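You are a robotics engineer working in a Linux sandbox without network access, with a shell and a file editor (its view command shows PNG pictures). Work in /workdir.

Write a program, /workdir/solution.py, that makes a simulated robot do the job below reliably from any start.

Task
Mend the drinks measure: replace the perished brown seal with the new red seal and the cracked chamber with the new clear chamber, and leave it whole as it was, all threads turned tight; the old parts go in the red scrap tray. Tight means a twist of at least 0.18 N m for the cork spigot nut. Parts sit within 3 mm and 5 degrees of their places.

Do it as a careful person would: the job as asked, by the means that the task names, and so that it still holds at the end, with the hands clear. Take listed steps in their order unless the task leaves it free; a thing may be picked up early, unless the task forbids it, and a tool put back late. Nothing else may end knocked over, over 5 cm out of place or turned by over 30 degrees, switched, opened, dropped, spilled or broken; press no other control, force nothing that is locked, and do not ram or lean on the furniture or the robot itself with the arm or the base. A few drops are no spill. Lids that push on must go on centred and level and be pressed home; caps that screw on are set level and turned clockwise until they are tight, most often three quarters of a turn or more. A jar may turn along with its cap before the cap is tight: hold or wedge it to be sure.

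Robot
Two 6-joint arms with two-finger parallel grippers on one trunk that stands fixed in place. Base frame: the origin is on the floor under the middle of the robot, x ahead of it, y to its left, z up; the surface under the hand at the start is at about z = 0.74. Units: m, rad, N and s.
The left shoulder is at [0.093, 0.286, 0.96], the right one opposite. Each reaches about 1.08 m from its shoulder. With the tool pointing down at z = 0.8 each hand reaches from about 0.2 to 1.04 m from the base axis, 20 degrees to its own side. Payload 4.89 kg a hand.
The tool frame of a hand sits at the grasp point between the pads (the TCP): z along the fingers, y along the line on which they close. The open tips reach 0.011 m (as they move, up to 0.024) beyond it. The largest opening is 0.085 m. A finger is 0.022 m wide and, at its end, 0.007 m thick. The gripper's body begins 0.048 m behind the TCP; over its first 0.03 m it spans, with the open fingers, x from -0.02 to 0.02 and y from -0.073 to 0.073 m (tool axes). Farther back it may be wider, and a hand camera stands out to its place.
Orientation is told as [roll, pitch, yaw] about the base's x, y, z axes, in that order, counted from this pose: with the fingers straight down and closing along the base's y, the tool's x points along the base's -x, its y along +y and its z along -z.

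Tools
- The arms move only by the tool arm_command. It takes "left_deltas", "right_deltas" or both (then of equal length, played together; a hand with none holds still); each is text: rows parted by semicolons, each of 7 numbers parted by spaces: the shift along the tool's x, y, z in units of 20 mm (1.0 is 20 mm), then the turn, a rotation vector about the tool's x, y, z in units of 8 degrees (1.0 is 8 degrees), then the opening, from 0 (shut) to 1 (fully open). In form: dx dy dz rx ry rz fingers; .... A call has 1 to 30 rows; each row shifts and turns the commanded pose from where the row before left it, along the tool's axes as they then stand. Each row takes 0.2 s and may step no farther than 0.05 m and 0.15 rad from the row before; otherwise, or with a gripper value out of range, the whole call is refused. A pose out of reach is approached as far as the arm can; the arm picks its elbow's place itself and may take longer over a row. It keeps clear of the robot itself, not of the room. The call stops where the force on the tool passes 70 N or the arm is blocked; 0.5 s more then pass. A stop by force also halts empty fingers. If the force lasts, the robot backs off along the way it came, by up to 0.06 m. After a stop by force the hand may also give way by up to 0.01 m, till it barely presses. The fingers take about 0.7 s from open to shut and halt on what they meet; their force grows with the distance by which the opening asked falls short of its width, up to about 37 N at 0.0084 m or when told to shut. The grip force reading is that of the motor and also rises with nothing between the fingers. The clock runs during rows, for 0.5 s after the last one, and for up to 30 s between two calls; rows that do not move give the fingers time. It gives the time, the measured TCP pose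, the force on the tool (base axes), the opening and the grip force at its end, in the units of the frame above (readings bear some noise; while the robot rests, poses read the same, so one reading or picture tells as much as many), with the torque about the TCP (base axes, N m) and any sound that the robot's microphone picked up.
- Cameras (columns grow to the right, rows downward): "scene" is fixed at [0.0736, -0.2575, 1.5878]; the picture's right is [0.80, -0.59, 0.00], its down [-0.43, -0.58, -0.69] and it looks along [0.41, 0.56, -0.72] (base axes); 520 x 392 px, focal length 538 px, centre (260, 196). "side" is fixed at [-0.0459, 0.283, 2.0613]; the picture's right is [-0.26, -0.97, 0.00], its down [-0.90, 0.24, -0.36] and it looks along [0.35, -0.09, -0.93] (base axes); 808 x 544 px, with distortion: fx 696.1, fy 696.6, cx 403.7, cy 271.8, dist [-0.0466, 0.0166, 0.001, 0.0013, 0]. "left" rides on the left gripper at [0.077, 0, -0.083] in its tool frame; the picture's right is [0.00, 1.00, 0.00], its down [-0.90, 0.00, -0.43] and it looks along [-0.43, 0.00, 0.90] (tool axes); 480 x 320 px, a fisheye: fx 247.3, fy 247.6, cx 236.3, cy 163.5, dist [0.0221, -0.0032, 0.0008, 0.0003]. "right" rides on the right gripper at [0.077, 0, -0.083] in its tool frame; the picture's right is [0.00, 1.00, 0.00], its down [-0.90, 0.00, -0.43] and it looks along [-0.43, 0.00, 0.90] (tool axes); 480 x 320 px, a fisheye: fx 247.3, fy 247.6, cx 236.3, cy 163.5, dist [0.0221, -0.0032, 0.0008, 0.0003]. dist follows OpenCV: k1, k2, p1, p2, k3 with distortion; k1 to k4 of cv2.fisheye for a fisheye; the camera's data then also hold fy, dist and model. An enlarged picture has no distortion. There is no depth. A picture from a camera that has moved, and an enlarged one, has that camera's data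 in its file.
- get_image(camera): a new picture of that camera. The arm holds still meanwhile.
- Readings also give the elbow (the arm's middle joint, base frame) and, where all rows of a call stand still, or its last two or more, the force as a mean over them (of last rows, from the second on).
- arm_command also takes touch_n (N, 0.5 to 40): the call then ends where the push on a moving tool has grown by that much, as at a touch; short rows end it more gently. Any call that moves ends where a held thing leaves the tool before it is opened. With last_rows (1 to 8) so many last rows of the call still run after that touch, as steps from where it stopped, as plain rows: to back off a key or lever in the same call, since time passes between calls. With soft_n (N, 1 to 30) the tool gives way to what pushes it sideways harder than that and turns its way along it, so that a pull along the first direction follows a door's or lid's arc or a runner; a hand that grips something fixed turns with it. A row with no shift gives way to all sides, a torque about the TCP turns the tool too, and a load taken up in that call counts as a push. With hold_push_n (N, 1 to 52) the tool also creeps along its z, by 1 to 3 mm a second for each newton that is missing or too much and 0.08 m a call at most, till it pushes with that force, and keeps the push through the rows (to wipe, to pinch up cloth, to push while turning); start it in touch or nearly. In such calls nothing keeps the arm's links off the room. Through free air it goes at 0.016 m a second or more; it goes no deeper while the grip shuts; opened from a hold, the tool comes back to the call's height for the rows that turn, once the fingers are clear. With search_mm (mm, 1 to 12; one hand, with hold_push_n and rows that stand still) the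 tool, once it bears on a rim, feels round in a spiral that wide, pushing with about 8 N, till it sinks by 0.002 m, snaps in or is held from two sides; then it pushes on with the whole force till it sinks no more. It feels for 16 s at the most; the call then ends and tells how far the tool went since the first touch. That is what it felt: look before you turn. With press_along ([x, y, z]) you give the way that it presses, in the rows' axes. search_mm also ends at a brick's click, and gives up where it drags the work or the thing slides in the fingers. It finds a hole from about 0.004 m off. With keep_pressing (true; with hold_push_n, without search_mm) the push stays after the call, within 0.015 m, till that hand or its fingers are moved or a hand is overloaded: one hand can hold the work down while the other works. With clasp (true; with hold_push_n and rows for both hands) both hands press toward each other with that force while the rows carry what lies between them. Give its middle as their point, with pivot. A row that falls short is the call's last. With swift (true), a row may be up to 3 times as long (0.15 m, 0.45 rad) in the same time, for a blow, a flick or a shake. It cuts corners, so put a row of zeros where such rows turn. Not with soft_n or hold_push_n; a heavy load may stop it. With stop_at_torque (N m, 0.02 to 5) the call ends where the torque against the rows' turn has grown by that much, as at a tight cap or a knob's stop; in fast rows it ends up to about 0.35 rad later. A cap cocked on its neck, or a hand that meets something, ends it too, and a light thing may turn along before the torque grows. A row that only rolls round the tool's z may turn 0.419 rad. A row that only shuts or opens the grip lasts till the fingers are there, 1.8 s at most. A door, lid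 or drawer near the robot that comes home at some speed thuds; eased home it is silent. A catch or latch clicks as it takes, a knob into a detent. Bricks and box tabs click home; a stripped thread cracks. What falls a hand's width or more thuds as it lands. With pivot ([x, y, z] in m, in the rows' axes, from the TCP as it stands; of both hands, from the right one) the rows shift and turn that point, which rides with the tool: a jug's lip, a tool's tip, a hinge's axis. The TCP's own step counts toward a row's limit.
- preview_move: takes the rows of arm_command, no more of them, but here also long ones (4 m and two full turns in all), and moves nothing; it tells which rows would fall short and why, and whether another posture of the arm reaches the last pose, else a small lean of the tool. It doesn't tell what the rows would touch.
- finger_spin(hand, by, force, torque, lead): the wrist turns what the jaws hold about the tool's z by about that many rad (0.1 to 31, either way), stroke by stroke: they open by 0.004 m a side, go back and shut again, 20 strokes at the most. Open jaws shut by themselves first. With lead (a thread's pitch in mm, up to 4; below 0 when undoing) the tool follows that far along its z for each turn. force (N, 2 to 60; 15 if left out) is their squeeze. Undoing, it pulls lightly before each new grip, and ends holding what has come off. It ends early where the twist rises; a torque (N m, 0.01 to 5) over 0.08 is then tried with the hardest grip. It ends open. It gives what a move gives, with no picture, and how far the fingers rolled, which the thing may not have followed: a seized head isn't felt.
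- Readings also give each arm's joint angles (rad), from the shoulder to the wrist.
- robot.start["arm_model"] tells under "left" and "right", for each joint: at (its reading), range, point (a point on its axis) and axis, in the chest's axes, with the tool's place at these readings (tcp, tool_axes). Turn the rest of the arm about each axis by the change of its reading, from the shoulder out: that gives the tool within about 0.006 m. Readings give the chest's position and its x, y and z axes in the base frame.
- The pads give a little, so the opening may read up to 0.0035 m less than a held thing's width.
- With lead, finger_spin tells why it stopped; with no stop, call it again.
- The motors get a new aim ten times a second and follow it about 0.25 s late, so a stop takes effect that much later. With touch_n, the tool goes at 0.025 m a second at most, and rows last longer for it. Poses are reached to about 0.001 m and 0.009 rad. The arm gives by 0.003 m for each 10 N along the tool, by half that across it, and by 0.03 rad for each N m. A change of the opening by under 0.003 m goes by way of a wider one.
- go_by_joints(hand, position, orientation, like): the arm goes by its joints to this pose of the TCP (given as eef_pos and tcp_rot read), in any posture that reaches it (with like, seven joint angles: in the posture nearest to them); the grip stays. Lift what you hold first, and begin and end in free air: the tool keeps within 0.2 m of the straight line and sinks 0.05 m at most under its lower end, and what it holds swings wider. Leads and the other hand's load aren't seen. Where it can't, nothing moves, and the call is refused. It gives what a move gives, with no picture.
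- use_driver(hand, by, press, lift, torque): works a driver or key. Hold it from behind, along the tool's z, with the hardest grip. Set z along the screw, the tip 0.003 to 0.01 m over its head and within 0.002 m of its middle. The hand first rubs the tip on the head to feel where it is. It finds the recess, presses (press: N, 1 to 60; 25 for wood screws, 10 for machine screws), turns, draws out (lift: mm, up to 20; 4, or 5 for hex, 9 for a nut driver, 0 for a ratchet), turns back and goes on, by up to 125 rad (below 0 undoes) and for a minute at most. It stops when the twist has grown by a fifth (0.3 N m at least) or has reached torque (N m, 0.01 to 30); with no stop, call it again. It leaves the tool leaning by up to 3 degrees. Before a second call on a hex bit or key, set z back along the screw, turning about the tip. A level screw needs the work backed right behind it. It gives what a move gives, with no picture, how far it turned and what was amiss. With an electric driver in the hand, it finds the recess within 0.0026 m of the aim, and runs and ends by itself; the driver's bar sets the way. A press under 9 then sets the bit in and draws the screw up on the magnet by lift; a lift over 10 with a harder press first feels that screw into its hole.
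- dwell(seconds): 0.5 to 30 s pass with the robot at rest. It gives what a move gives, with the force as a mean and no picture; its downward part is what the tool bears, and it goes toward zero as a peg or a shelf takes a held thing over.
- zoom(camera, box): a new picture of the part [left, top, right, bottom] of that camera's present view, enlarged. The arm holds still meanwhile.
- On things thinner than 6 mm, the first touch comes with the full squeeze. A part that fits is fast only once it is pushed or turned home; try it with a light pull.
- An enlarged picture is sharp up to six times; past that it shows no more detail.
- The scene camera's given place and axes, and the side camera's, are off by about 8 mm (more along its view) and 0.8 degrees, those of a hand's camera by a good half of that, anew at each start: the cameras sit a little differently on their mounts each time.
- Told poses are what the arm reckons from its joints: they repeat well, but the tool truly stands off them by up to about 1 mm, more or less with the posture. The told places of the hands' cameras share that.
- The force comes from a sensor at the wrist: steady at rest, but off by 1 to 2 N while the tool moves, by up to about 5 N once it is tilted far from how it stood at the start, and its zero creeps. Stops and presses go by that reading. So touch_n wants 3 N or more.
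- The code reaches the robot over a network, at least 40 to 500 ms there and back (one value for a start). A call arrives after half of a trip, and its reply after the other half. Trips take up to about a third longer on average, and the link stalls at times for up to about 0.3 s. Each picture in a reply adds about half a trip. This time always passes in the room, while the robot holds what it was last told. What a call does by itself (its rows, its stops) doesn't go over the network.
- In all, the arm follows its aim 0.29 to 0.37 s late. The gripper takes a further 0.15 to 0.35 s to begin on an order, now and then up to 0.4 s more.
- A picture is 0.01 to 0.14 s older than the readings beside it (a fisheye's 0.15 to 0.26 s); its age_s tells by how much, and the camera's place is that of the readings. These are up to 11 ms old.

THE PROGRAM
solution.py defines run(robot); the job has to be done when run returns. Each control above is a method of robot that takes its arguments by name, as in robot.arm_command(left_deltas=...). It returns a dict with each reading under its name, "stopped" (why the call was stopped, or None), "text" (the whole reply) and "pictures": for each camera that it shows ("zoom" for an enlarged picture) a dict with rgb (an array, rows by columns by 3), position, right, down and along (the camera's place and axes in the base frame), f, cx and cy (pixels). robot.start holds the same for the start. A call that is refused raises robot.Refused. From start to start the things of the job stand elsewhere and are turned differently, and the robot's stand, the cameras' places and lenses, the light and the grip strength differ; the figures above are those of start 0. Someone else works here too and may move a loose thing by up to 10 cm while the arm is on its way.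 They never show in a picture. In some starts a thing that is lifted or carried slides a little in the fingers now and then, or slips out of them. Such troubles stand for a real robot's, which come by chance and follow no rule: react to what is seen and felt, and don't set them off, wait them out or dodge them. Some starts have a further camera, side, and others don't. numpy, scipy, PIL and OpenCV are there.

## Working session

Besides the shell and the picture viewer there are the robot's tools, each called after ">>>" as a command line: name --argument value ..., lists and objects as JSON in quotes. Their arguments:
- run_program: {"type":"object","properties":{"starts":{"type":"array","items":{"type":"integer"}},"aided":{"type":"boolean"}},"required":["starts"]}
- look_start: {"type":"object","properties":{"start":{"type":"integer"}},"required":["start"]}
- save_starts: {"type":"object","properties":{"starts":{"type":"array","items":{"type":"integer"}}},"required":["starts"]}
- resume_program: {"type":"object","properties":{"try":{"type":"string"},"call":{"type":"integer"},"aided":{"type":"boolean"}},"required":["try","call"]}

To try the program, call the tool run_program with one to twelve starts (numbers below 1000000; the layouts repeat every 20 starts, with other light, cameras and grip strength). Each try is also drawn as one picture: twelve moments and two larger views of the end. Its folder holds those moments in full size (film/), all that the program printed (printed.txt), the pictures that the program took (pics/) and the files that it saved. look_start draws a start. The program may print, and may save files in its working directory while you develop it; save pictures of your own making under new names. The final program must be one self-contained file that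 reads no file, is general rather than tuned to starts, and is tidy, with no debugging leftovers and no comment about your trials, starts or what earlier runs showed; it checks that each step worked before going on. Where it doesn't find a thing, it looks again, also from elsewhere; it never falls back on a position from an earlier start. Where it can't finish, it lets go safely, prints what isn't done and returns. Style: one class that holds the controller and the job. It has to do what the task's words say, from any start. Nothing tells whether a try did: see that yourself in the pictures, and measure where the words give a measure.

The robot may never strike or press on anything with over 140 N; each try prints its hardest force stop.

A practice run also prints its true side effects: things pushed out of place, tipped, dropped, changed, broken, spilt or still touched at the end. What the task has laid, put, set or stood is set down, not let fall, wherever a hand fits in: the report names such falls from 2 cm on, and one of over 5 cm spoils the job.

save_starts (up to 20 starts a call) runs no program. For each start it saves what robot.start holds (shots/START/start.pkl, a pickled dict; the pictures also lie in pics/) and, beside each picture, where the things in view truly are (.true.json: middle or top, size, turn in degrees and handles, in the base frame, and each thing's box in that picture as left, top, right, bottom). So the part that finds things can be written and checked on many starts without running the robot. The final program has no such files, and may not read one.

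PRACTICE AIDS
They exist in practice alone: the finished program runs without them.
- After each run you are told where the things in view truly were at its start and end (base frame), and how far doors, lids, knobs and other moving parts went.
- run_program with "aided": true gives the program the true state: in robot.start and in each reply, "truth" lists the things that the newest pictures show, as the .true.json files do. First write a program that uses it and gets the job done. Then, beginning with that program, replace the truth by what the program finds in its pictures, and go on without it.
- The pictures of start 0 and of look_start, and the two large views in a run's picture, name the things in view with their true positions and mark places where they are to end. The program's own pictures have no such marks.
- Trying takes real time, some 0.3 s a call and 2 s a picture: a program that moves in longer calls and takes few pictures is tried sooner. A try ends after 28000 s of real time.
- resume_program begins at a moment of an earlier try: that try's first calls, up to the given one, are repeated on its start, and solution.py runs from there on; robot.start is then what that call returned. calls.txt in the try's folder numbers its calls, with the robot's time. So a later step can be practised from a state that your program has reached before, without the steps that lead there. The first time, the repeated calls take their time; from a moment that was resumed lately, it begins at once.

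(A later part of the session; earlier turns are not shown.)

```bash
cd /workdir; sed -n 330,740p main.py
```

```text
        self.aim = self.hand()
        self.gap = FULL_GAP
        self.lens = robot.get_image(camera='left')['pictures']['left']
        axes = tool_axes(self.aim)
        turn = Rotation.from_matrix(axes.T @ np.transpose([self.lens[key] for key in ('right', 'down', 'along')]))
        self.mount = np.r_[(self.lens['position'] - self.aim[:3]) @ axes, turn.as_rotvec()]
        self.base = np.array(robot.start['arm_model']['left']['point'][0][:2])
        self.table = TABLE_GUESS
        self.wall = np.inf                # y of the table's left edge, where a wall stands
        self.table_hue = None
        self.clutter = None               # grid cells that are not bare table
        self.rod = None                   # x and y of the measure's axis
        self.tray = None
        self.places = {}                  # where each part was last seen or put
        self.held = None
        self.hold = None                  # pose of the held part in tool axes
        self.chosen = self.aim            # the hand pose that was planned last
        self.failed = []                  # hand poses at which the present step has failed
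        self.misses = 0                   # attempts at a grasp since the last good one

    # ------------------------------------------------------------ arm

    def hand(self):
        """The measured hand pose, its yaw counted on as far as the wrist is wound."""
        hand = np.r_[self.reading['left_eef_pos'], self.reading['left_tcp_rot']]
        wound = self.wrist() - self.reading['left_joint angles'][0]
        hand[5] = wound + wrap(hand[5] - wound)
        return hand

    def force(self):
        return np.array(self.reading['left_wrist_force'])

    def torque(self):
        return self.reading['left_torque'][2]

    def rows_text(self, rows):
        return '; '.join(' '.join(f'{value:.5f}' for value in
                                  (*shift / 0.02, *turn / np.radians(8), self.gap / FULL_GAP))
                         for shift, turn in rows)

    @staticmethod
    def rows_along(way):
        axes = tool_axes(way)
        return [((end - start)[:3] @ here, Rotation.from_matrix(here.T @ there).as_rotvec())
                for start, end, here, there in zip(way, way[1:], axes, axes[1:])]

    def send(self, rows, **options):
        """Plays rows and tells why they were stopped, if they were."""
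        self.reading = self.robot.arm_command(left_deltas=self.rows_text(rows), **options)
        stop = self.reading['stopped']
        if stop:
            self.aim = self.hand() - np.r_[self.force() / STIFFNESS, 0, 0, 0]
        if self.held and not self.gap:
            if 'left the tool' in (stop or '') or self.reading['left_finger_gap'] < width(self.held.shape) / 4:
                self.places[self.held] = resting(self.held.shape, self.aim, self.table)
                self.held = None
                raise RuntimeError('it slipped out of the fingers')
        return stop

    def move(self, goal, step=0.04, trim=0.3, touch=None):
        """Goes straight to a hand pose and tells whether a touch ended the move.

        The share trim of the error that is left is made good in the next move.
        """
        change = goal - self.aim
        count = 1 + int(max(norm(change[:3]) / step, norm(change[3:]) / 0.14))
        way = np.linspace(self.aim, goal, count + 1)
        for first in range(0, count, 28):
            leg = way[first:first + 29]
            self.aim = leg[-1]
            rest = [STILL] * 2 * (first + 28 >= count)
            stop = self.send(self.rows_along(leg) + rest, **({'touch_n': touch} if touch else {}))
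            if stop and 'as was asked' in stop:
                return True
            if stop:
                raise RuntimeError(f'the arm was stopped ({stop})')
        error = self.hand() - goal
        if norm(error[:3]) > 0.008 or norm(error[3:]) > 0.06:
            self.aim = self.hand()
            raise RuntimeError('the arm fell short')
        self.aim = goal + trim * error
        return False

    def twist(self, angle, lead=0.0, **options):
        """Rolls the tool clockwise, following a thread; tells whether it was stopped."""
        count, advance = 1 + int(abs(angle) / 0.41), lead * angle / (2 * np.pi)
        self.aim = self.aim - [0, 0, advance, 0, 0, angle]
        return bool(self.send([(UP * advance / count, UP * angle / count)] * count, **options))

    def wrist(self):
        return self.reading['left_joint angles'][6]

    def fingers(self, gap):
        self.gap = gap
        self.send([STILL])

    def reachable(self, goal):
        above = hand_pose([*goal[:2], self.aim[2]], goal[5], goal[4])
        way = np.vstack([np.linspace(self.aim, above, 16), np.linspace(above, goal - RISE * 0.006, 6)[1:]])
        reply = self.robot.preview_move(left_deltas=self.rows_text(self.rows_along(way)))
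        return 'fall short' not in reply['text']

    def wrist_joints(self, hand):
        """Where the wrist's three joints are at a hand pose; the last one ends the forearm."""
        along = tool_axes(hand)[:, 2]
        first = hand[:3] - 0.25 * along
        dx, dy = first[:2] - self.base
        left = heading(np.arctan2(dy, dx) + np.arccos(-0.138 / max(np.hypot(dx, dy), 0.2)))
        return np.cumsum([first, 0.1 * unit(np.cross(left, along)), 0.127 * left], axis=0)

    def crowding(self, hand):
        """The step that a hand pose lacks for the arm to be clear of its own base and of the wall."""
        wrist, _, forearm = self.wrist_joints(hand)
        outward = wrist[:2] - self.base
        from_base = np.interp(hand[2] - self.table, [0.025, HOVER], [0.28, 0.21]) - norm(outward)
        # The elbow swings back toward the wall as the wrist comes near the trunk.
        ahead, right = np.maximum([wrist[2] - hand[2] - wrist[0], forearm[1] + 0.075 - self.wall], 0)
        return unit(outward) * max(from_base, 0) + [ahead, -right]

    def strain(self, hand):
        """A cost for turning and leaning the hand, above all across the plane of the arm."""
        dx, dy = hand[:2] - self.base
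        across = np.sin(hand[4]) * np.sin(hand[5] - np.arctan2(dy, dx) - 0.3)
        return 0.3 * abs(hand[5]) + 3 * abs(hand[4]) + 12 * across ** 2 + 2000 * norm(self.crowding(hand))

    def clear_height(self):
        """The height at which the fingers and their load pass over the measure."""
        if not self.held:
            return self.table + HOVER
        return self.table + ROD_TIP + 0.015 + norm(self.hold.middle) + height(self.held.shape) / 2

    def lift(self, level=0.0):
        """Rises clear of the measure, feeling its way while a part may still be on the rod."""
        goal = self.aim + RISE * (max(level, self.clear_height()) - self.aim[2])
        if goal[2] > self.aim[2] + 0.002:
            wary = self.held and norm(self.aim[:2] - self.rod) < 0.03
            if self.move(goal, step=0.005, trim=0, touch=15) if wary else self.move(goal):
                self.release()
                raise RuntimeError('it caught on something while rising')

    def travel(self, goal):
        """Goes up, then across to over the goal, and down as far as the way is clear."""
        level = max(goal[2], self.clear_height())
        self.lift(level)
        for z in sorted({max(level, self.aim[2] - 0.003), level}, reverse=True):
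            self.move(goal + RISE * (z - goal[2]))

    def lower(self, goal):
        """Feels its way down to a hand pose, and tells whether it got there without a touch."""
        return not any(self.move(goal + RISE * offset, step=0.005, trim=trim, touch=5)
                       for offset, trim in ((0.008, 0.6), (0.004, 0.5), (0.0, 0.3)))

    # ------------------------------------------------------------ seeing

    def look(self, point, half):
        """An enlarged view of what lies within half of a point."""
        lens, frame = make_view(self.lens, self.hand(), self.mount), np.array(self.lens['rgb'].shape[1::-1])
        size = lens['f'] * half / norm(point - lens['eye'])
        pixel = np.clip(project(lens, point), 10, frame - 10)
        box = np.clip([pixel - size, pixel + size], 0, frame).astype(int).ravel().tolist()
        return make_view(self.robot.zoom(camera='left', box=box)['pictures']['zoom'], self.hand(), self.mount)

    def look_from(self, hand, point, half):
        """Looks at a point from a hand pose, or from as near that as the arm has room."""
        self.travel(hand + np.r_[self.crowding(hand), 0, 0, 0, 0])
        return self.look(point, half)

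    def overview(self, spot, yaw=0.0):
        """A view from high up of the table round a spot, clear of the fingers."""
        spot = np.clip(spot[:2], [0.3, -0.15], [0.62, 0.42])
        return self.look_from(hand_pose([*spot, self.table + SURVEY], yaw), np.r_[spot, self.table], 0.185)

    def survey(self, yaw=0.0):
        rows = np.array([0.4, 0.24, 0.08, -0.08])
        return [self.overview([x, y], yaw) for x, ys in ((0.38, rows), (0.55, rows[::-1])) for y in ys]

    def tints(self, view, level):
        """Colours against the table's on the grid at some height, and which cells are in view."""
        image = np.dstack([hues(view) - self.table_hue, np.ones(view['rgb'].shape[:2])]).astype(np.float32)
        values = sample(image, view, np.dstack([GRID, np.full(GRID.shape[:2], self.table + level)]))
        return values[..., :3], values[..., 3] > 0.99

    def map_clutter(self, views):
        """Marks the cells that no view shows as bare table or as the yellow tape on it."""
        bare = np.zeros(GRID.shape[:2], bool)
        for view in views:
            tint, seen = self.tints(view, 0)
            red, blue, light = np.moveaxis(tint, -1, 0)
            plain = (np.abs(red) < 0.035) & (np.abs(blue) < 0.05)
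            tape = (blue < 0) & (red > -0.02) & (red < -0.3 * blue) & (light > -0.3)
            bare |= seen & (plain | tape) & (light > -0.6)
        self.clutter = cv2.medianBlur((~bare).astype(np.uint8), 5) > 0

    def find_wall(self, view):
        tint, seen = self.tints(view, 0)
        bare_lengths = CELL * np.sum(seen & (norm(tint[..., :2]) < 0.08), 0)
        self.wall = GRID[0, bare_lengths >= bare_lengths.max() / 2, 1].max()

    def candidates(self, part, views, axes):
        """The likeliest poses of a part in wide views, the best first."""
        shape, fits = part.shape, []
        floor = self.table + (part.seat if part is HEAD else 0)
        spots = GRID[10::20, 10::20].reshape(-1, 2)
        if part is not HEAD:
            spots = spots[on_grid(self.relief(), spots) < 0.12]
        for view in views:
            pixels = project(view, np.c_[spots, np.full(len(spots), floor)])
            for spot in spots[((pixels > 0) & (pixels < view['rgb'].shape[1::-1])).all(1)]:
                fits += [(*sweep([view], shape, resting(shape, spot, floor, axis), 0.024, 0.003), view)
                         for axis in axes]
            if part is not HEAD:
                for axis in (UP, -UP):
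                    over_rod = resting(shape, self.rod, self.table + 0.105, axis)
                    fits.append((*sweep([view], shape, over_rod, 0.042, 0.003, [UP]), view))
            view['fields'].clear()
        distinct = []
        for _, pose, view in ranked(fits)[:400]:
            if len(distinct) < 8 and all(norm(pose.middle - other.middle) > 0.02 for _, other in distinct):
                if self.plausible(part, view, pose):
                    distinct.append(refine([view], shape, pose, shifts=SHIFTS[:2]))
        return [pose for _, pose in ranked(distinct)]

    def plausible(self, part, view, pose):
        """Whether there is room for the part in this pose, and the colour there is the part's."""
        bottom = pose.middle[2] - depth(part.shape, pose.axis) - self.table
        if part is not HEAD:
            if bottom < (NEW_SEAL.seat if norm(pose.middle[:2] - self.rod) < 0.025 else 0) - 0.004:
                return False
            for other, place in self.places.items():
                if other != part and norm((pose.middle - place.middle)[:2]) < 0.02:
                    if bottom < place.middle[2] + depth(other.shape, -place.axis) - self.table - 0.01:
                        return False
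        if part.shape.clear and abs(pose.axis[2]) > 0.7:
            return True
        corners = project(view, pose.middle + outline(part.shape, pose, view['eye'])[0]).astype(np.int32)
        inside = cv2.fillConvexPoly(np.zeros(view['rgb'].shape[:2], np.uint8), cv2.convexHull(corners), 1) > 0
        tints = hues(view)[inside] - self.table_hue
        cork_hidden = part is NUT and pose.axis[2] < -0.9
        tint = TOP.tint if cork_hidden else part.tint
        alike = norm(tints[:, :2] - tint) < 0.06 + 0.25 * norm(tint)
        if part.shape.clear:
            alike &= tints[:, 2] > -0.55
        return alike.sum() > part.share * inside.sum()

    def view_from_over(self, pose, swing=0.0):
        """A close view of a place, with the camera on the side that the measure does not hide."""
        to_rod = self.rod - pose.middle[:2]
        facing = np.clip(np.arctan2(to_rod[1], to_rod[0]), -1.3, 1.3) * (0.02 < norm(to_rod) < 0.11)
        level = self.table + max(HOVER, on_grid(self.relief(), pose.middle) + 0.08)
        return self.look_from(hand_pose([*pose.middle[:2], level], facing + swing), pose.middle, 0.06)

    def confirm(self, part, pose, view):
        """The pose made exact if the view shows the part just about there, or None."""
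        shape = part.shape
        score, seen = refine([view], shape, sweep([view], shape, pose, 0.003, 0.001)[1], shifts=SHIFTS[:2])
        at_any_height, freed = refine([view], shape, seen)
        if at_any_height > score + 0.1:
            score, seen = at_any_height, freed
        there = norm(seen.middle - pose.middle) < 0.0045 and score > FAINT
        return seen if there and (score > STRIKING or self.plausible(part, view, seen)) else None

    def inspect(self, part, guess):
        """Looks closely from two sides; gives the part's pose, or None if it is not there."""
        shape, views = part.shape, [self.view_from_over(guess, swing) for swing in (-0.5, 0.5)]
        floor = guess.middle[2] - depth(shape, guess.axis)
        rough = ranked(sweep(views, shape, resting(shape, guess.middle, floor, axis), 0.021, 0.003)
                       for axis in axes_at(range(0, 91 if shape.clear else 181, 15)))
        level_ones = [pose for _, pose in rough if abs(pose.axis[2]) > 0.999]
        fits = [(*refine(views, shape, pose), 0.2) for pose in level_ones]
        fits += [(*refine(views, shape, pose, axes_about(pose.axis)[:2]), 0.23)
                 for pose in level_ones + [pose for _, pose in rough[:8]]]
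        # Of poses that fit, the one that accounts for the most edges wins; a level one is likelier.
        fits = [((score - doubt) * len(outline(shape, pose, views[0]['eye'])[0]), pose) for score, pose, doubt in fits
                if score > part.sure + 0.06 * propped(shape, pose) and self.plausible(part, views[0], pose)]
        for _, pose in ranked(fits):
            return Pose(pose.middle, -pose.axis) if shape.clear and pose.axis[2] < 0 else pose
        return None

    def guesses(self, part):
        """Places to look for a part: where it was, then near there, then all over the table."""
        axes = axes_at(part.shape.rests)
        if part in self.places:
            yield self.places[part]
            yield from self.candidates(part, [self.overview(self.places[part].middle)], axes)[:4]
        for yaw in (0.0, 1.2):
            yield from self.candidates(part, self.survey(yaw), axes)[:4]

    def find(self, part):
        """Gives the part's pose; one look will do if it stands where it stood and nothing has gone wrong."""
        pose = None
        if part in self.places and abs(self.places[part].axis[2]) > 0.9999 and not self.failed:
            pose = self.confirm(part, self.places[part], self.view_from_over(self.places[part]))
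        pose = pose or next(filter(None, (self.inspect(part, guess) for guess in self.guesses(part))), None)
        if pose is None:
            raise LookupError(f'the {part.name} is nowhere to be seen')
        self.places[part] = pose
        return pose

    def fit_tray(self, views):
        """The tray that covers most red and least bare table in the views, or None."""
        evidence, count = np.zeros((2, *GRID.shape[:2]), np.float32)
        for view in views:
            tint, seen = self.tints(view, TRAY_RIM)
            evidence += seen * (1.0 * (tint[..., 0] > 0.4) - (norm(tint[..., :2]) < 0.05))
            count += seen
        evidence /= np.maximum(count, 1)
        patch, fits = GRID[:81, :81], []
        for yaw in np.radians(np.arange(-90, 90, 2)):
            kernel = (tray_distance(Tray(patch[40, 40], yaw), patch) < 0).astype(np.float32)
            cover = cv2.filter2D(evidence, -1, kernel / kernel.sum(), borderType=cv2.BORDER_CONSTANT)
            fits.append((cover.max(), Tray(GRID[np.unravel_index(cover.argmax(), cover.shape)], yaw)))
        score, tray = ranked(fits)[0]
        return tray if score > 0.65 else None

    def find_tray(self):
        """Looks at the tray from over it; what lies in it goes along if it has been moved."""
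        old = tray = self.tray
        for attempt in range(3):
            if tray is None:
                tray = self.fit_tray(self.survey(0.6 * attempt))
                continue
            hand = hand_pose([*tray.middle + [0.05, 0], self.table + 0.27])
            tray = self.fit_tray([self.look_from(hand, np.r_[tray.middle, self.table], 0.2)])
            if tray:
                break
        if tray is None:
            raise LookupError('the scrap tray is nowhere to be seen')
        for part, pose in self.places.items():
            if old and tray_distance(old, pose.middle) < 0 < tray_distance(tray, pose.middle) + 0.02:
                self.places[part] = Pose(pose.middle + [*tray.middle - old.middle, 0], pose.axis)
        self.tray = tray

    def fit_head(self, spot, hand, reach):
        """Sees the measure's head from a hand pose: (view, middle), or None if it is not there."""
        guess = resting(CROWN, spot, self.table + HEAD.seat)
        view = self.look_from(hand, guess.middle, 0.04 + reach)
        score, pose = refine([view], CROWN, sweep([view], CROWN, guess, reach, 0.002)[1])
        return (view, pose.middle) if score > HEAD.sure and self.plausible(HEAD, view, pose) else None

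    def find_measure(self):
        """Surveys the table until the measure is found, and gives the views of the survey."""
        for yaw in (0.0, 1.2):
            views = self.survey(yaw)
            self.table_hue = np.median([hues(view)[::8, ::8].reshape(-1, 3)[:2500] for view in views], (0, 1))
            for guess in self.candidates(HEAD, views, [UP])[:3]:
                seen = self.fit_head(guess.middle, hand_pose([*guess.middle[:2], self.table + SURVEY]), 0.02)
                if seen:
                    self.rod = seen[1][:2]
                    return views
        raise LookupError('the measure is nowhere to be seen')

    def calibrate(self):
        """Finds the error of the camera's mount, and the rod, from views round the measure's head."""
        stands = ((-0.06, 0.08, 0.32, 0), (-0.06, -0.08, 0.32, 0), (0, 0, 0.3, -2), (0, 0, 0.21, -2),
                  (0, 0, 0.21, -0.7), (0, 0, 0.21, 0.7), (0, 0, 0.21, 2), (0, 0, 0.3, 2))
        sightings = [self.fit_head(self.rod, hand_pose([*self.rod + [x, y], self.table + z], yaw), 0.022)
                     for x, y, z, yaw in stands]
        sightings = [(view, view['axes'] @ (middle - view['eye'])) for view, middle in filter(None, sightings)]
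        if len(sightings) < 5:
            raise LookupError('the measure could not be seen from enough sides')
        level = self.table + HEAD.seat + height(CROWN) / 2

        def misfit(unknown):
            mount, middle, scale = unknown[:6], [*unknown[6:8], level], unknown[8]
            errors = [(mount - self.mount) / 0.008, [scale / 0.005]]
            for view, seen in sightings:
                view = make_view(view, view['hand'], mount)
                error = view['axes'] @ (middle - view['eye']) - seen * (1 + scale)
                errors.append((error - 0.7 * unit(seen) * (error @ unit(seen))) / 0.0003)
            return np.concatenate(errors)

        solution = least_squares(misfit, np.r_[self.mount, self.rod, 0], x_scale=0.001, loss='soft_l1').x
        self.mount, self.rod = solution[:6], solution[6:8]

    def feel_height(self):
        """Touches the chrome top beside the nut, which settles all heights, the camera's too."""
        expected = hand_pose([*self.rod, self.table + NUT.seat + FINGER_REACH])
        self.travel(expected)
        self.fingers(0.036)
        if not self.move(expected - RISE * 0.02, step=0.002, touch=3):
            raise LookupError('the top of the measure could not be felt')
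        error = self.hand()[2] - expected[2]
        self.table += error
        self.mount[2] -= error
        self.lift()

    def check_hold(self):
        """Sees how the held part sits in the fingers by now; it may have slid or swivelled."""
        hand = self.hand()
        shape, axes = self.held.shape, tool_axes(hand)
        guess = Pose(hand[:3] + axes @ self.hold.middle, axes @ self.hold.axis)
        views = [self.look(guess.middle, 0.048)]
        fits = [refine(views, shape, guess)]
        for turn in np.radians(np.arange(-90, 91, 10)):
            turned = Pose(guess.middle, Rotation.from_rotvec(turn * axes[:, 1]).apply(guess.axis))
            _, pose = sweep(views, shape, turned, 0.014, 0.002, axes.T[::2])
            score, pose = refine(views, shape, pose, [axes[:, 1]] if turn else [])
            fits.append((score - (0.06 + 0.1 * abs(turn) if turn else 0.02), pose))
        score, pose = ranked(fits)[0]
        if score > FAINT:
            self.hold = Pose((pose.middle - hand[:3]) @ axes, pose.axis @ axes)

    # ------------------------------------------------------------ planning

    def relief(self):
        """Heights over the table of the measure's stand and of the clutter, taken to rise inward."""
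        from_rod = norm(GRID - self.rod)
        heights = np.select([from_rod < 0.052, from_rod < 0.075], [NEW_SEAL.seat, 0.007],
                            np.minimum(0.01 + 1.7 * inset(self.clutter), 0.27))
        return heights * self.clutter
```

```bash
cd /workdir; sed -n 740,1127p main.py
```

```text
    def obstacles(self, but):
        """Heights over the table of all things but one part."""
        heights, from_tray = self.relief(), tray_distance(self.tray, GRID)
        heights = np.maximum(heights, np.select([from_tray < -0.006, from_tray < 0], [TRAY_FLOOR, TRAY_RIM]))
        heights[norm(GRID - self.rod) < 0.005] = ROD_TIP
        for part, pose in self.places.items():
            if part != but:
                radius = width(part.shape) / 2 + norm(pose.axis[:2]) * height(part.shape) / 3
                summit = pose.middle[2] + depth(part.shape, -pose.axis) - self.table
                heights = np.maximum(heights, summit * (norm(GRID - pose.middle[:2]) < radius))
        return heights.astype(np.float32)

    def choose(self, part, options, shut=False):
        """Of (cost, hand pose) options, the best one that the arm reaches and that keeps the hand clear."""
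        heights, points = self.obstacles(part), hand_points(0 if shut else width(part.shape) + 0.012)
        margins = [(weight, cv2.dilate(heights, disc(cells))) for weight, cells in ((8, 0), (1, 2), (0.15, 4))]

        def total(option):
            cost, hand = option
            joints = self.wrist_joints(hand)[:, None] + BALL
            body = np.vstack([hand[:3] + points @ tool_axes(hand).T, *joints])
            cost += sum(20 * (abs(wrap(hand[5] - other[5], np.pi)) < 0.3 and norm((hand - other)[:3]) < 0.01)
                        for other in self.failed)
            cost += sum(weight * np.sqrt(np.sum(body[:, 2] - self.table < on_grid(layer, body)))
                        for weight, layer in margins)
            return cost + self.strain(hand)

        for _, hand in sorted(options, key=total)[:60]:
            if self.reachable(hand):
                self.chosen = hand
                return hand
        raise RuntimeError('there is no way for the hand')

    @staticmethod
    def grasp(part, pose, yaw, pitch):
        """The hand pose that has the pads on the part and their ends just over its support."""
        shape, reach, axes = part.shape, finger_reach(part.shape), tool_axes(hand_pose(UP, yaw, pitch))
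        taken = pose.middle + pose.axis * (shape.hold / 1000 - height(shape) / 2)
        position = taken - axes[:, 2] * (reach - 0.008)
        lowest = position[2] - reach * np.cos(pitch) - 0.011 * abs(np.sin(pitch))
        short = pose.middle[2] - depth(shape, pose.axis) + 0.0025 - lowest
        return hand_pose(position + UP * max(short, 0), yaw, pitch)

    def plan_grasp(self, part, pose):
        """A grasp across the part's axis, if possible one from which the wrist can stand it upright."""
        bearing = np.arctan2(pose.axis[1], pose.axis[0])
        yaws = [*np.linspace(-2.2, 2.2, 23), bearing, wrap(bearing + np.pi)]
        options = []
        for yaw, pitch in itertools.product(yaws, np.radians(np.arange(-50, 66, 5))):
            askew = abs(pose.axis @ heading(yaw + np.pi / 2))
            if askew < 0.35 and abs(yaw) < 2.4:
                tilt = np.arctan2(pose.axis @ heading(yaw), pose.axis[2])
                needed = wrap(pitch - tilt, np.pi if part.shape.clear else 2 * np.pi)
                lacking = 0 if part in SCRAP else abs(needed - np.clip(needed, -0.55, 0.95))
                options.append((20 * askew + 12 * lacking, self.grasp(part, pose, yaw, pitch)))
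        return self.choose(part, options)

    def lean(self):
        """The held part's tilt when the hand points straight down."""
        axis = self.hold.axis
        return wrap(np.arctan2(-axis[0], -axis[2]), np.pi if self.held.shape.clear else 2 * np.pi)

    def placing(self, spot, floor, yaw, pitch):
        """The hand pose at which the held part touches the floor at a spot."""
        axes = tool_axes(hand_pose(UP, yaw, pitch))
        pose = resting(self.held.shape, spot, floor, axes @ self.hold.axis)
        return hand_pose(pose.middle - axes @ self.hold.middle, yaw, pitch)

    def free_spots(self, part, level, near, room):
        """Spots at a level over the table, with a cost for lacking room and for lying far from near."""
        around = inset(np.isclose(self.obstacles(part), level))
        costs = 10 * norm(GRID - near) + np.interp(around, [0, 0.025, room], [100, 100 * (room - 0.025), 0])
        spots = []
        while len(spots) < 8:
            cell = np.unravel_index(costs.argmin(), costs.shape)
            spots.append((costs[cell], GRID[cell]))
            costs[norm(GRID - GRID[cell]) < 0.6 * room] = np.inf
        return spots

    def plan_placing(self, spots, floor):
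        """The spot, yaw and pitch for setting the held part down; upright if it is to be kept."""
        lean, options = self.lean(), {}
        pitches = {0.2, 0.4, *(np.clip(-lean, -most, most) for most in np.arange(0, 1.2, 0.08))}
        for (cost, spot), yaw, pitch in itertools.product(spots, np.linspace(-2, 2, 17), pitches):
            cost += (2 if self.held in SCRAP else 15) * abs(lean + pitch)
            options[tuple(self.placing(spot, floor, yaw, pitch))] = cost, spot
        hand = self.choose(self.held, [(cost, np.array(hand)) for hand, (cost, _) in options.items()])
        return options[tuple(hand)][1], hand[5], hand[4]

    # ------------------------------------------------------------ handling

    def on_rod(self, pose):
        return norm(pose.middle[:2] - self.rod) < 0.003 and pose.axis[2] > np.cos(0.07)

    def approach(self, goal, gap):
        """Comes down to a hand pose with the fingers at a gap."""
        self.travel(goal)
        self.fingers(gap)
        self.move(goal + RISE * min(0.06, self.aim[2] - goal[2]))
        if not self.lower(goal):
            raise RuntimeError('something was in the way')

    def nudge(self, part, pose):
        """Pushes a part that is hemmed in, with shut fingers, to where it has more room."""
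        shape, options = part.shape, {}
        bottom = pose.middle[2] - depth(shape, pose.axis)
        inside = tray_distance(self.tray, pose.middle) < 0
        floor = self.table + TRAY_FLOOR * inside
        room = inset((self.obstacles(part) < 0.008) & ((tray_distance(self.tray, GRID) < 0) == inside))
        for way in axes_at([90]):
            behind = pose.middle - way * (np.hypot(width(shape), height(shape)) / 2 + 0.01)
            ahead = on_grid(room, pose.middle + np.outer(np.linspace(0, NUDGE, 6), way))
            for yaw in np.linspace(-2, 2, 11):
                hand = hand_pose([*behind[:2], max(floor + 0.01, bottom + 0.004) + FINGER_REACH], yaw)
                options[tuple(hand)] = -1000 * np.minimum(ahead, 0.04).mean(), way
        start = self.choose(part, [(cost, np.array(hand)) for hand, (cost, _) in options.items()], shut=True)
        push = options[tuple(start)][1] * NUDGE
        self.approach(start, 0)
        self.move(start + np.r_[1.3 * push, 0, 0, 0], step=0.005, touch=4)
        self.places[part] = resting(shape, pose.middle + 0.7 * (self.aim - start)[:3], floor, pose.axis)
        self.lift()

    def pick(self, part):
        shape, pose = part.shape, self.find(part)
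        self.misses += 1
        if self.misses > 2 and self.misses % 2 and pose.middle[2] < self.table + 0.05:
            self.nudge(part, pose)
            pose = self.find(part)
        self.approach(self.plan_grasp(part, pose), width(shape) + 0.014)
        if self.misses % 3 and not self.confirm(part, pose, self.look(pose.middle, 0.048)):
            raise RuntimeError('it is no longer between the fingers')
        self.fingers(0)
        if not -0.0035 < self.reading['left_finger_gap'] - width(shape) < 0.001:
            self.fingers(width(shape) + 0.014)
            raise RuntimeError('the fingers did not close on it properly')
        self.misses = 0
        hand = self.hand()
        squared = tool_axes(hand) * [1, 0, 1]
        self.hold = Pose((pose.middle - hand[:3]) @ squared, unit(pose.axis @ squared))
        self.held = part
        outward = pose.middle[:2] - self.rod
        if part is NUT and self.on_rod(pose):
            self.unscrew()
        elif norm(outward) < 0.055 and pose.middle[2] < self.table + 0.045:
            # The measure overhangs its plate.
            self.move(self.aim + RISE * 0.004)
            self.move(self.aim + np.r_[0.06 * unit(outward) - outward, 0, 0, 0, 0], step=0.005, touch=8)
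        self.lift()

    def release(self, floor=None):
        """Lets go of the part, which stands on a floor if one is given, and rises clear."""
        part, hand = self.held, self.hand()
        middle, axis = hand[:3] + tool_axes(hand) @ self.hold.middle, tool_axes(hand) @ self.hold.axis
        settled = UP * np.sign(axis[2]) if abs(axis[2]) > 0.97 else axis
        self.places[part] = resting(part.shape, middle, floor, settled) if floor else Pose(middle, axis)
        self.held = None
        self.fingers(width(part.shape) + 0.012)
        self.lift()

    def set_down(self, level, near, room, anyhow=False):
        """Sets the held part down on a free spot; it is kept if something unforeseen is under it."""
        floor = self.table + level
        self.lift()
        self.check_hold()
        spot, yaw, pitch = self.plan_placing(self.free_spots(self.held, level, near, room), floor)
        self.travel(self.placing(spot, floor, yaw, pitch))
        self.check_hold()
        goal = self.placing(spot, floor, yaw, pitch)
        self.move(goal + RISE * 0.04)
        if not self.move(goal + RISE * 0.006, step=0.005, touch=4):
            self.move(goal - RISE * 0.025, step=0.002, touch=3)
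        early = self.hand()[2] - goal[2]
        if early < 0.005 or anyhow:
            self.release(floor if abs(early) < 0.005 else None)
        elif not level:
            self.clutter |= norm(GRID - spot) < 0.025

    def park(self):
        """Sets down on the table what the hand holds, if anything."""
        for anyhow in (False, False, True):
            if self.held:
                self.set_down(0.0, self.rod - [0.05, 0], 0.065, anyhow)

    def put_aside(self, part):
        self.park()
        if self.find(part).middle[2] > self.table + 0.035:
            raise RuntimeError('it is not on the table')

    def scrap(self, part):
        one_end = self.tray.middle + 0.035 * heading(self.tray.yaw)[:2]
        self.set_down(TRAY_FLOOR, one_end, 0.04, anyhow=len(self.failed) > 5)
        self.park()
        self.find_tray()
        if not self.in_tray(part):
            raise RuntimeError('it is not in the tray')

    def in_tray(self, part):
        pose = self.find(part)
        bottom = pose.middle[2] - depth(part.shape, pose.axis) - self.table
        return tray_distance(self.tray, pose.middle) < -0.015 and bottom < TRAY_FLOOR + 0.006

    def line_up(self, level, yaw):
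        """Brings the held part over the rod, and gives the hand pose that has its foot at a level."""
        part, floor = self.held, self.table + level
        most_lean = 0.035 if part is NUT else 0.1
        if abs(self.lean()) < most_lean:
            self.travel(self.placing(self.rod, floor, yaw, 0.0))
            self.check_hold()
        goal = self.placing(self.rod, floor, yaw, -self.lean())
        if abs(self.lean()) > most_lean or goal[2] - finger_reach(part.shape) < self.table + part.seat + 0.001:
            raise RuntimeError('it needs a fresh grip')
        return goal

    def push_home(self, goal):
        """Pushes the held part down, feeling round where it is held up; tells whether it got to its seat."""
        for attempt in range(3):
            if attempt:
                self.send([STILL] * 2, hold_push_n=8, search_mm=4)
                self.aim = self.hand()
                goal[:2] = self.aim[:2]
            if self.aim[2] < goal[2] + 0.003 or not self.move(goal + RISE * 0.003, step=0.004, trim=0, touch=5):
                self.move(goal - RISE * 0.005, step=0.002, trim=0, touch=5)
            if self.hand()[2] < goal[2] + 0.0025:
                return True
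        return False

    def slide_on(self, level, yaw=0.0):
        """Lowers the held part over the rod until its foot bears at a level."""
        entry = level + 0.009 if self.held.shape.clear else ROD_TIP + 0.002
        for _ in range(3):
            goal = self.line_up(level, yaw)
            if self.lower(goal + RISE * (entry - level)) and self.push_home(goal):
                return
        raise RuntimeError('it does not go down to its seat')

    def fit(self, part):
        self.slide_on(part.seat)
        self.release(self.table + part.seat)
        self.check_seated(part)

    def check_seated(self, part):
        seated = resting(part.shape, self.rod, self.table + part.seat)
        pose = self.places[part] = self.inspect(part, seated) or self.find(part)
        if not self.on_rod(pose) or norm(pose.middle - seated.middle) > 0.003:
            raise RuntimeError('it is not on its seat')
        self.places[part] = seated

    def nut_is_caught(self):
        """Tries the gripped nut with a light pull; if the thread holds it, the hand goes back."""
        start = self.aim
        caught = self.move(start + RISE * 0.007, step=0.0015, trim=0, touch=5)
        if caught:
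            self.move(start, trim=0)
        return caught

    def regrip_nut(self, level, wrist):
        """Takes the nut afresh with the wrist wound back; gives the torque read with open fingers."""
        self.fingers(width(SPIGOT) + 0.011)
        self.aim = self.hand()
        self.move(hand_pose([*self.rod, level], self.aim[5]), trim=0)
        self.twist(self.wrist() - wrist)
        idle = self.torque()
        self.fingers(0)
        return idle

    def unscrew(self):
        for stroke in range(12):
            if stroke:
                self.regrip_nut(self.aim[2], -WRIST_RANGE)
            self.twist(self.wrist() - WRIST_RANGE, LEAD)
            if not self.nut_is_caught():
                return
        self.release()
        raise RuntimeError('it does not come off')

    def screw_on(self, part):
        """Starts the held nut on the rod, runs it down and turns it tight."""
        self.slide_on(THREAD_START, self.aim[5] + WRIST_RANGE - self.wrist())
        self.twist(self.wrist() + WRIST_RANGE, LEAD, pivot=self.hold.middle.tolist())
        self.aim = self.hand()
        if not self.nut_is_caught():
            raise RuntimeError('the thread did not catch')
        try:
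            self.run_down()
        finally:
            if self.held:
                self.release(self.table + part.seat)
        self.check_seated(part)

    def run_down(self):
        """Turns the nut in long strokes until it resists, then draws it up."""
        level = self.grasp(NUT, resting(SPIGOT, self.rod, self.table + NUT.seat + LEAD), 0.0, 0.0)[2]
        for _ in range(14):
            self.regrip_nut(level, WRIST_RANGE)
            if self.twist(2 * WRIST_RANGE, LEAD, stop_at_torque=0.14) and self.draw_up(level):
                return
        raise RuntimeError('it does not get tight')

    def draw_up(self, level):
        """Turns the nut in short steps for as long as it resists; tells whether it got tight."""
        idle, twists = self.regrip_nut(level, max(self.wrist(), 0.0)), []
        while self.wrist() > -WRIST_RANGE and (len(twists) < 5 or max(twists[-5:]) > 0.1):
            self.twist(0.13)
            twists.append(self.torque() - idle)
            if twists[-1] > VERY_TIGHT or sum(twist > TIGHT for twist in twists) > 3:
                return True
        return False

    # ------------------------------------------------------------ the job

    def transfer(self, part, place):
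        """Takes a part from wherever it is to where place puts it, trying again after mishaps."""
        self.failed, self.misses = [], 0
        for _ in range(12):
            try:
                self.park()
                if part in SCRAP:
                    self.find_tray()
                self.pick(part)
                return place(part)
            except RuntimeError as mishap:
                print(f'{part.name}: {mishap}')
                self.failed.append(self.chosen)
        if self.held or part not in SCRAP or not self.in_tray(part):
            raise RuntimeError(f'the {part.name} could not be moved')

    def take_stock(self):
        """Moves the right hand aside and finds the measure, the tray and the new parts."""
        self.robot.arm_command(right_deltas='; '.join(['0 -2.2 0 0 0 0 1'] * 7))
        first_view = make_view(self.lens, self.hand(), self.mount)
        views = self.find_measure()
        self.find_wall(first_view)
        self.calibrate()
        self.feel_height()
        views = [make_view(view, view['hand'], self.mount) for view in views]
        for part in (NUT, TOP, OLD_CHAMBER, OLD_SEAL):
            self.places[part] = resting(part.shape, self.rod, self.table + part.seat)
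        self.map_clutter(views)
        self.tray = self.fit_tray(views)
        self.find_tray()
        self.clutter &= tray_distance(self.tray, GRID) > 0.012
        for part in (NEW_SEAL, NEW_CHAMBER):
            for guess in self.candidates(part, views, [UP])[:1]:
                self.places[part] = guess
            self.clutter &= norm(GRID - self.find(part).middle[:2]) > 0.03

    def check_scrap(self):
        self.find_tray()
        for part in SCRAP:
            if not self.in_tray(part):
                self.transfer(part, self.scrap)

    def withdraw(self):
        """Puts down what is still held and leaves the hand open, high over the table."""
        for _ in range(3):
            try:
                self.park()
                self.lift(self.table + SURVEY)
                return self.fingers(FULL_GAP)
            except (RuntimeError, self.robot.Refused) as mishap:
                print(f'withdrawing: {mishap}')
                self.failed.append(self.chosen)

    def run(self):
        steps = [('find the measure, the tray and the new parts', self.take_stock),
                 ('take off the nut', self.transfer, NUT, self.put_aside),
                 ('take off the chrome top', self.transfer, TOP, self.put_aside),
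                 ('scrap the cracked chamber', self.transfer, OLD_CHAMBER, self.scrap),
                 ('scrap the perished seal', self.transfer, OLD_SEAL, self.scrap),
                 ('fit the new seal', self.transfer, NEW_SEAL, self.fit),
                 ('fit the new chamber', self.transfer, NEW_CHAMBER, self.fit),
                 ('fit the chrome top', self.transfer, TOP, self.fit),
                 ('screw the nut tight', self.transfer, NUT, self.screw_on),
                 ('check the scrap tray', self.check_scrap)]
        try:
            while steps:
                _, action, *arguments = steps[0]
                action(*arguments)
                steps.pop(0)
            print('The measure is mended.')
        except Exception as trouble:
            print(f'Stopped: {trouble}. Not done: {"; ".join(step[0] for step in steps)}.')
        self.withdraw()


def run(robot):
    MeasureMender(robot).run()
```

```bash
cd /workdir; cp main.py solution.py; cat dev/show.sh; cat dev/log.py | head -80; grep -n -E "TOSSED|JAMMED|NUDGED|RECOVERED|WRONG|ARM|PRINT" runs/030_start45/log.txt | tail -40 | cut -c1-220
```

```text
show () 
{ 
    awk -v a=$2 -v b=$3 '{ if (match($0,/t=[0-9]+/)) t=substr($0,RSTART+2,RLENGTH-2)+0; if (t>=a && t<=b) print }' runs/$1/log.txt | grep -vE "  move  |tray Tray|twist" | sed 's/array//g; s/  */ /g' | cut -c1-${4:-200}
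}


# ---- dev only
import sys, time, traceback, pickle
np.set_printoptions(precision=4, suppress=True, linewidth=200)
_log = open('log.txt', 'w')
def L(*a): print(*a, file=_log, flush=True)
def _wrapm(name, after):
    f = getattr(MeasureMender, name)
    def g(s, *a, **k):
        r = f(s, *a, **k); after(s, r, *a, **k); return r
    setattr(MeasureMender, name, g)
def _t(s): return f"t={s.reading['time']:.0f}"
_last = {}
_ref = refine
def refine(*a, **k):
    r = _ref(*a, **k); _last.setdefault('all', []).append(r); return r
def _sc(pose=None):
    fits = [f for f in _last.pop('all', []) if pose is None or norm(f[1].middle - pose) < 0.002]
    return round(float(max([f[0] for f in fits], default=0)), 2)
_wrapm('inspect', lambda s, r, part, guess: L(_t(s), 'inspect', part.name, guess.middle, '->', r and (r.middle, r.axis), 'score', _sc(r and r.middle)))
_wrapm('confirm', lambda s, r, part, guess, v: L(_t(s), 'confirm', part.name, guess.middle, '->', r and ((r.middle - guess.middle) * 1e3).round(1), 'score', _sc()))
_wrapm('fit_head', lambda s, r, *a: L(_t(s), 'head', r and r[1], 'score', _sc()))
_wrapm('calibrate', lambda s, r: L(_t(s), 'cal', s.mount, s.rod))
_wrapm('feel_height', lambda s, r: L(_t(s), 'table', s.table, s.mount))
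_wrapm('find_tray', lambda s, r: L(_t(s), 'tray', s.tray))
_wrapm('check_hold', lambda s, r: L(_t(s), 'hold', s.held.name, s.hold.middle, round(np.degrees(s.lean()), 1), s.reading['left_finger_gap'], 'score', _sc()))
_wrapm('choose', lambda s, r, part, o, **k: L(_t(s), 'choose', r, len(o)))
_wrapm('candidates', lambda s, r, part, *a: L(_t(s), 'cands', part.name, *[p.middle.round(3) for p in r[:4]], _sc()))
_wrapm('torque', lambda s, r: L(_t(s), 'torque', round(r, 3), s.wrist(), s.force(), s.hand()[:3]))
_wrapm('send', lambda s, r, rows, **k: 'search_mm' in k and L(_t(s), 'SEARCH', r, s.hand()[:3], s.force(), [l for l in s.reading['text'].split('\n') if not l.startswith(('left_', 'right_', 'chest', 'truth'))][1:]))
_wrapm('pick', lambda s, r, part: L(_t(s), 'picked', part.name, s.hold.middle))
_wrapm('twist', lambda s, r, a, lead=0, **k: lead and L(_t(s), 'twist', round(a, 2), r, s.hand()[:3], s.force(), s.reading['left_torque'][2]))
_wrapm('move', lambda s, r, goal, step=0.04, trim=0.3, touch=None: touch and (r or trim != 0.3) and L(_t(s), '  move', 'TOUCH' if r else '', goal[:3], 'err', ((s.hand() - goal)[:5] * 1e3).round(1), s.force()))
def run(robot):
    t0 = time.time(); m = None
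    try:
        m = (globals().get('Dev') or MeasureMender)(robot); m.run()
    except Exception: traceback.print_exc(file=sys.stdout)
    print('sim', m.reading['time'], 'real', round(time.time() - t0), 'cpu', round(time.process_time()))
    pickle.dump({k: getattr(m, k) for k in ('clutter', 'mount', 'rod', 'table', 'table_hue')}, open('state.pkl', 'wb'))
98:t=375 TOSSED cork spigot nut topple ([0.376, 0.169, 0.752], 102)
105:t=404 JAMMED cork spigot nut ([0.41, 0.152, 0.753], 94)
116:PRINT cork spigot nut: dev: parked for a fresh grip
122:PRINT cork spigot nut: it is no longer between the fingers
136:t=523 RECOVERED cork spigot nut
144:t=559 TOSSED perished seal drop ([0.519, 0.407, 0.751], 180)
162:t=638 RECOVERED perished seal
170:t=673 TOSSED new chamber topple ([0.389, 0.328, 0.762], 90)
176:t=704 JAMMED new chamber ([0.402, 0.244, 0.762], 90)
189:PRINT new chamber: dev: parked for a fresh grip
191:t=778    WRONG find new chamber [0.3683 0.1587 0.7638] 0.0 ([0.362, 0.162, 0.769], 164)
202:t=815 RECOVERED new chamber
210:t=850 TOSSED new seal move ([0.487, 0.16, 0.747], 0)
218:t=897 JAMMED new seal ([0.472, 0.191, 0.747], 0)
225:PRINT new seal: it is no longer between the fingers
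237:t=964 RECOVERED new seal
245:t=1000 TOSSED cork spigot nut move ([0.64, 0.355, 0.76], 0)
261:t=1060 RECOVERED cork spigot nut
269:t=1094 TOSSED chrome top drop ([0.575, 0.362, 0.762], 147)
274:t=1123    WRONG find chrome top [0.5782 0.3612 0.757 ] 33.0 ([0.575, 0.362, 0.762], 147)
279:PRINT chrome top: something was in the way
284:PRINT chrome top: something was in the way
289:t=1196 NUDGED chrome top [0.5753 0.362  0.7615] -> [0.5302 0.3566 0.7621]
293:PRINT chrome top: something was in the way
304:PRINT chrome top: dev: parked for a fresh grip
310:   ARM 1280.2 stopped in row 6 (left hand): the held thing left the tool; the commanded pose is now the measured one [] [0.356, 0.391, 0.0, 1.684, 2.073, 1.571, 0.356]
311:PRINT chrome top: it slipped out of the fingers
324:PRINT chrome top: dev: parked for a fresh grip
336:t=1386 RECOVERED chrome top
355:PRINT FAILED t=1634 cracked chamber move lost; truly ([0.485, 0.397, 0.768], 0)
363:t=1676 TOSSED cork spigot nut move ([0.635, 0.175, 0.76], 0)
379:t=1740 RECOVERED cork spigot nut
380:PRINT gym recovered 7
381:PRINT sim 1739.9 real 2911 cpu 437
```

```bash
cd /workdir; grep -n -E "TOSSED|JAMMED|NUDGED|RECOVERED|WRONG|ARM|PRINT" runs/030_start38/log.txt | head -50 | cut -c1-220
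```

```text
97:t=368 TOSSED cork spigot nut drop ([0.556, 0.194, 0.756], 114)
108:PRINT cork spigot nut: something was in the way
112:PRINT cork spigot nut: something was in the way
118:t=481 NUDGED cork spigot nut [0.5568 0.1944 0.7563] -> [0.5606 0.1865 0.7556]
122:PRINT cork spigot nut: something was in the way
126:PRINT cork spigot nut: something was in the way
132:t=541 NUDGED cork spigot nut [0.557  0.1907 0.7553] -> [0.56   0.1847 0.7554]
136:PRINT cork spigot nut: something was in the way
140:PRINT cork spigot nut: something was in the way
146:t=600 NUDGED cork spigot nut [0.5575 0.1985 0.7533] -> [0.5618 0.1881 0.7551]
154:PRINT cork spigot nut: something was in the way
158:PRINT cork spigot nut: something was in the way
163:t=692 NUDGED cork spigot nut [0.5604 0.2295 0.7523] -> [0.6058 0.2294 0.7524]
167:PRINT cork spigot nut: something was in the way
171:PRINT cork spigot nut: something was in the way
176:t=754 NUDGED cork spigot nut [0.6248 0.2296 0.7522] -> [0.669  0.2192 0.7524]
187:PRINT cork spigot nut: dev: parked for a fresh grip
198:PRINT cork spigot nut: dev: parked for a fresh grip
199:PRINT FAILED t=836 cork spigot nut drop the cork spigot nut could not be moved
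207:t=873 TOSSED perished seal spin ([0.539, 0.232, 0.751], 164)
217:t=917 JAMMED perished seal ([0.541, 0.232, 0.751], 164)
226:   WRONG hold [-0.0027  0.0011  0.0021] tilt 164 est 169.0
229:   WRONG hold [ 0.0036 -0.0006 -0.0047] tilt 164 est 169.0
234:t=982 RECOVERED perished seal
242:t=1022 TOSSED new chamber drop ([0.253, 0.149, 0.762], 90)
263:PRINT new chamber: dev: parked for a fresh grip
275:t=1241 RECOVERED new chamber
283:t=1277 TOSSED new seal move ([0.635, 0.275, 0.747], 0)
291:t=1322 JAMMED new seal ([0.62, 0.285, 0.747], 0)
302:PRINT new seal: dev: parked for a fresh grip
314:t=1397 RECOVERED new seal
321:t=1424 TOSSED chrome top drop ([0.447, 0.151, 0.747], 0)
328:t=1451 JAMMED chrome top ([0.447, 0.149, 0.747], 0)
342:PRINT chrome top: dev: parked for a fresh grip
354:t=1557 RECOVERED chrome top
363:t=1599 TOSSED cracked chamber drop ([0.451, 0.392, 0.764], 0)
372:t=1650 JAMMED cracked chamber ([0.453, 0.39, 0.764], 0)
387:t=1704 RECOVERED cracked chamber
388:PRINT gym recovered 5
389:PRINT sim 1703.5 real 2856 cpu 325
```

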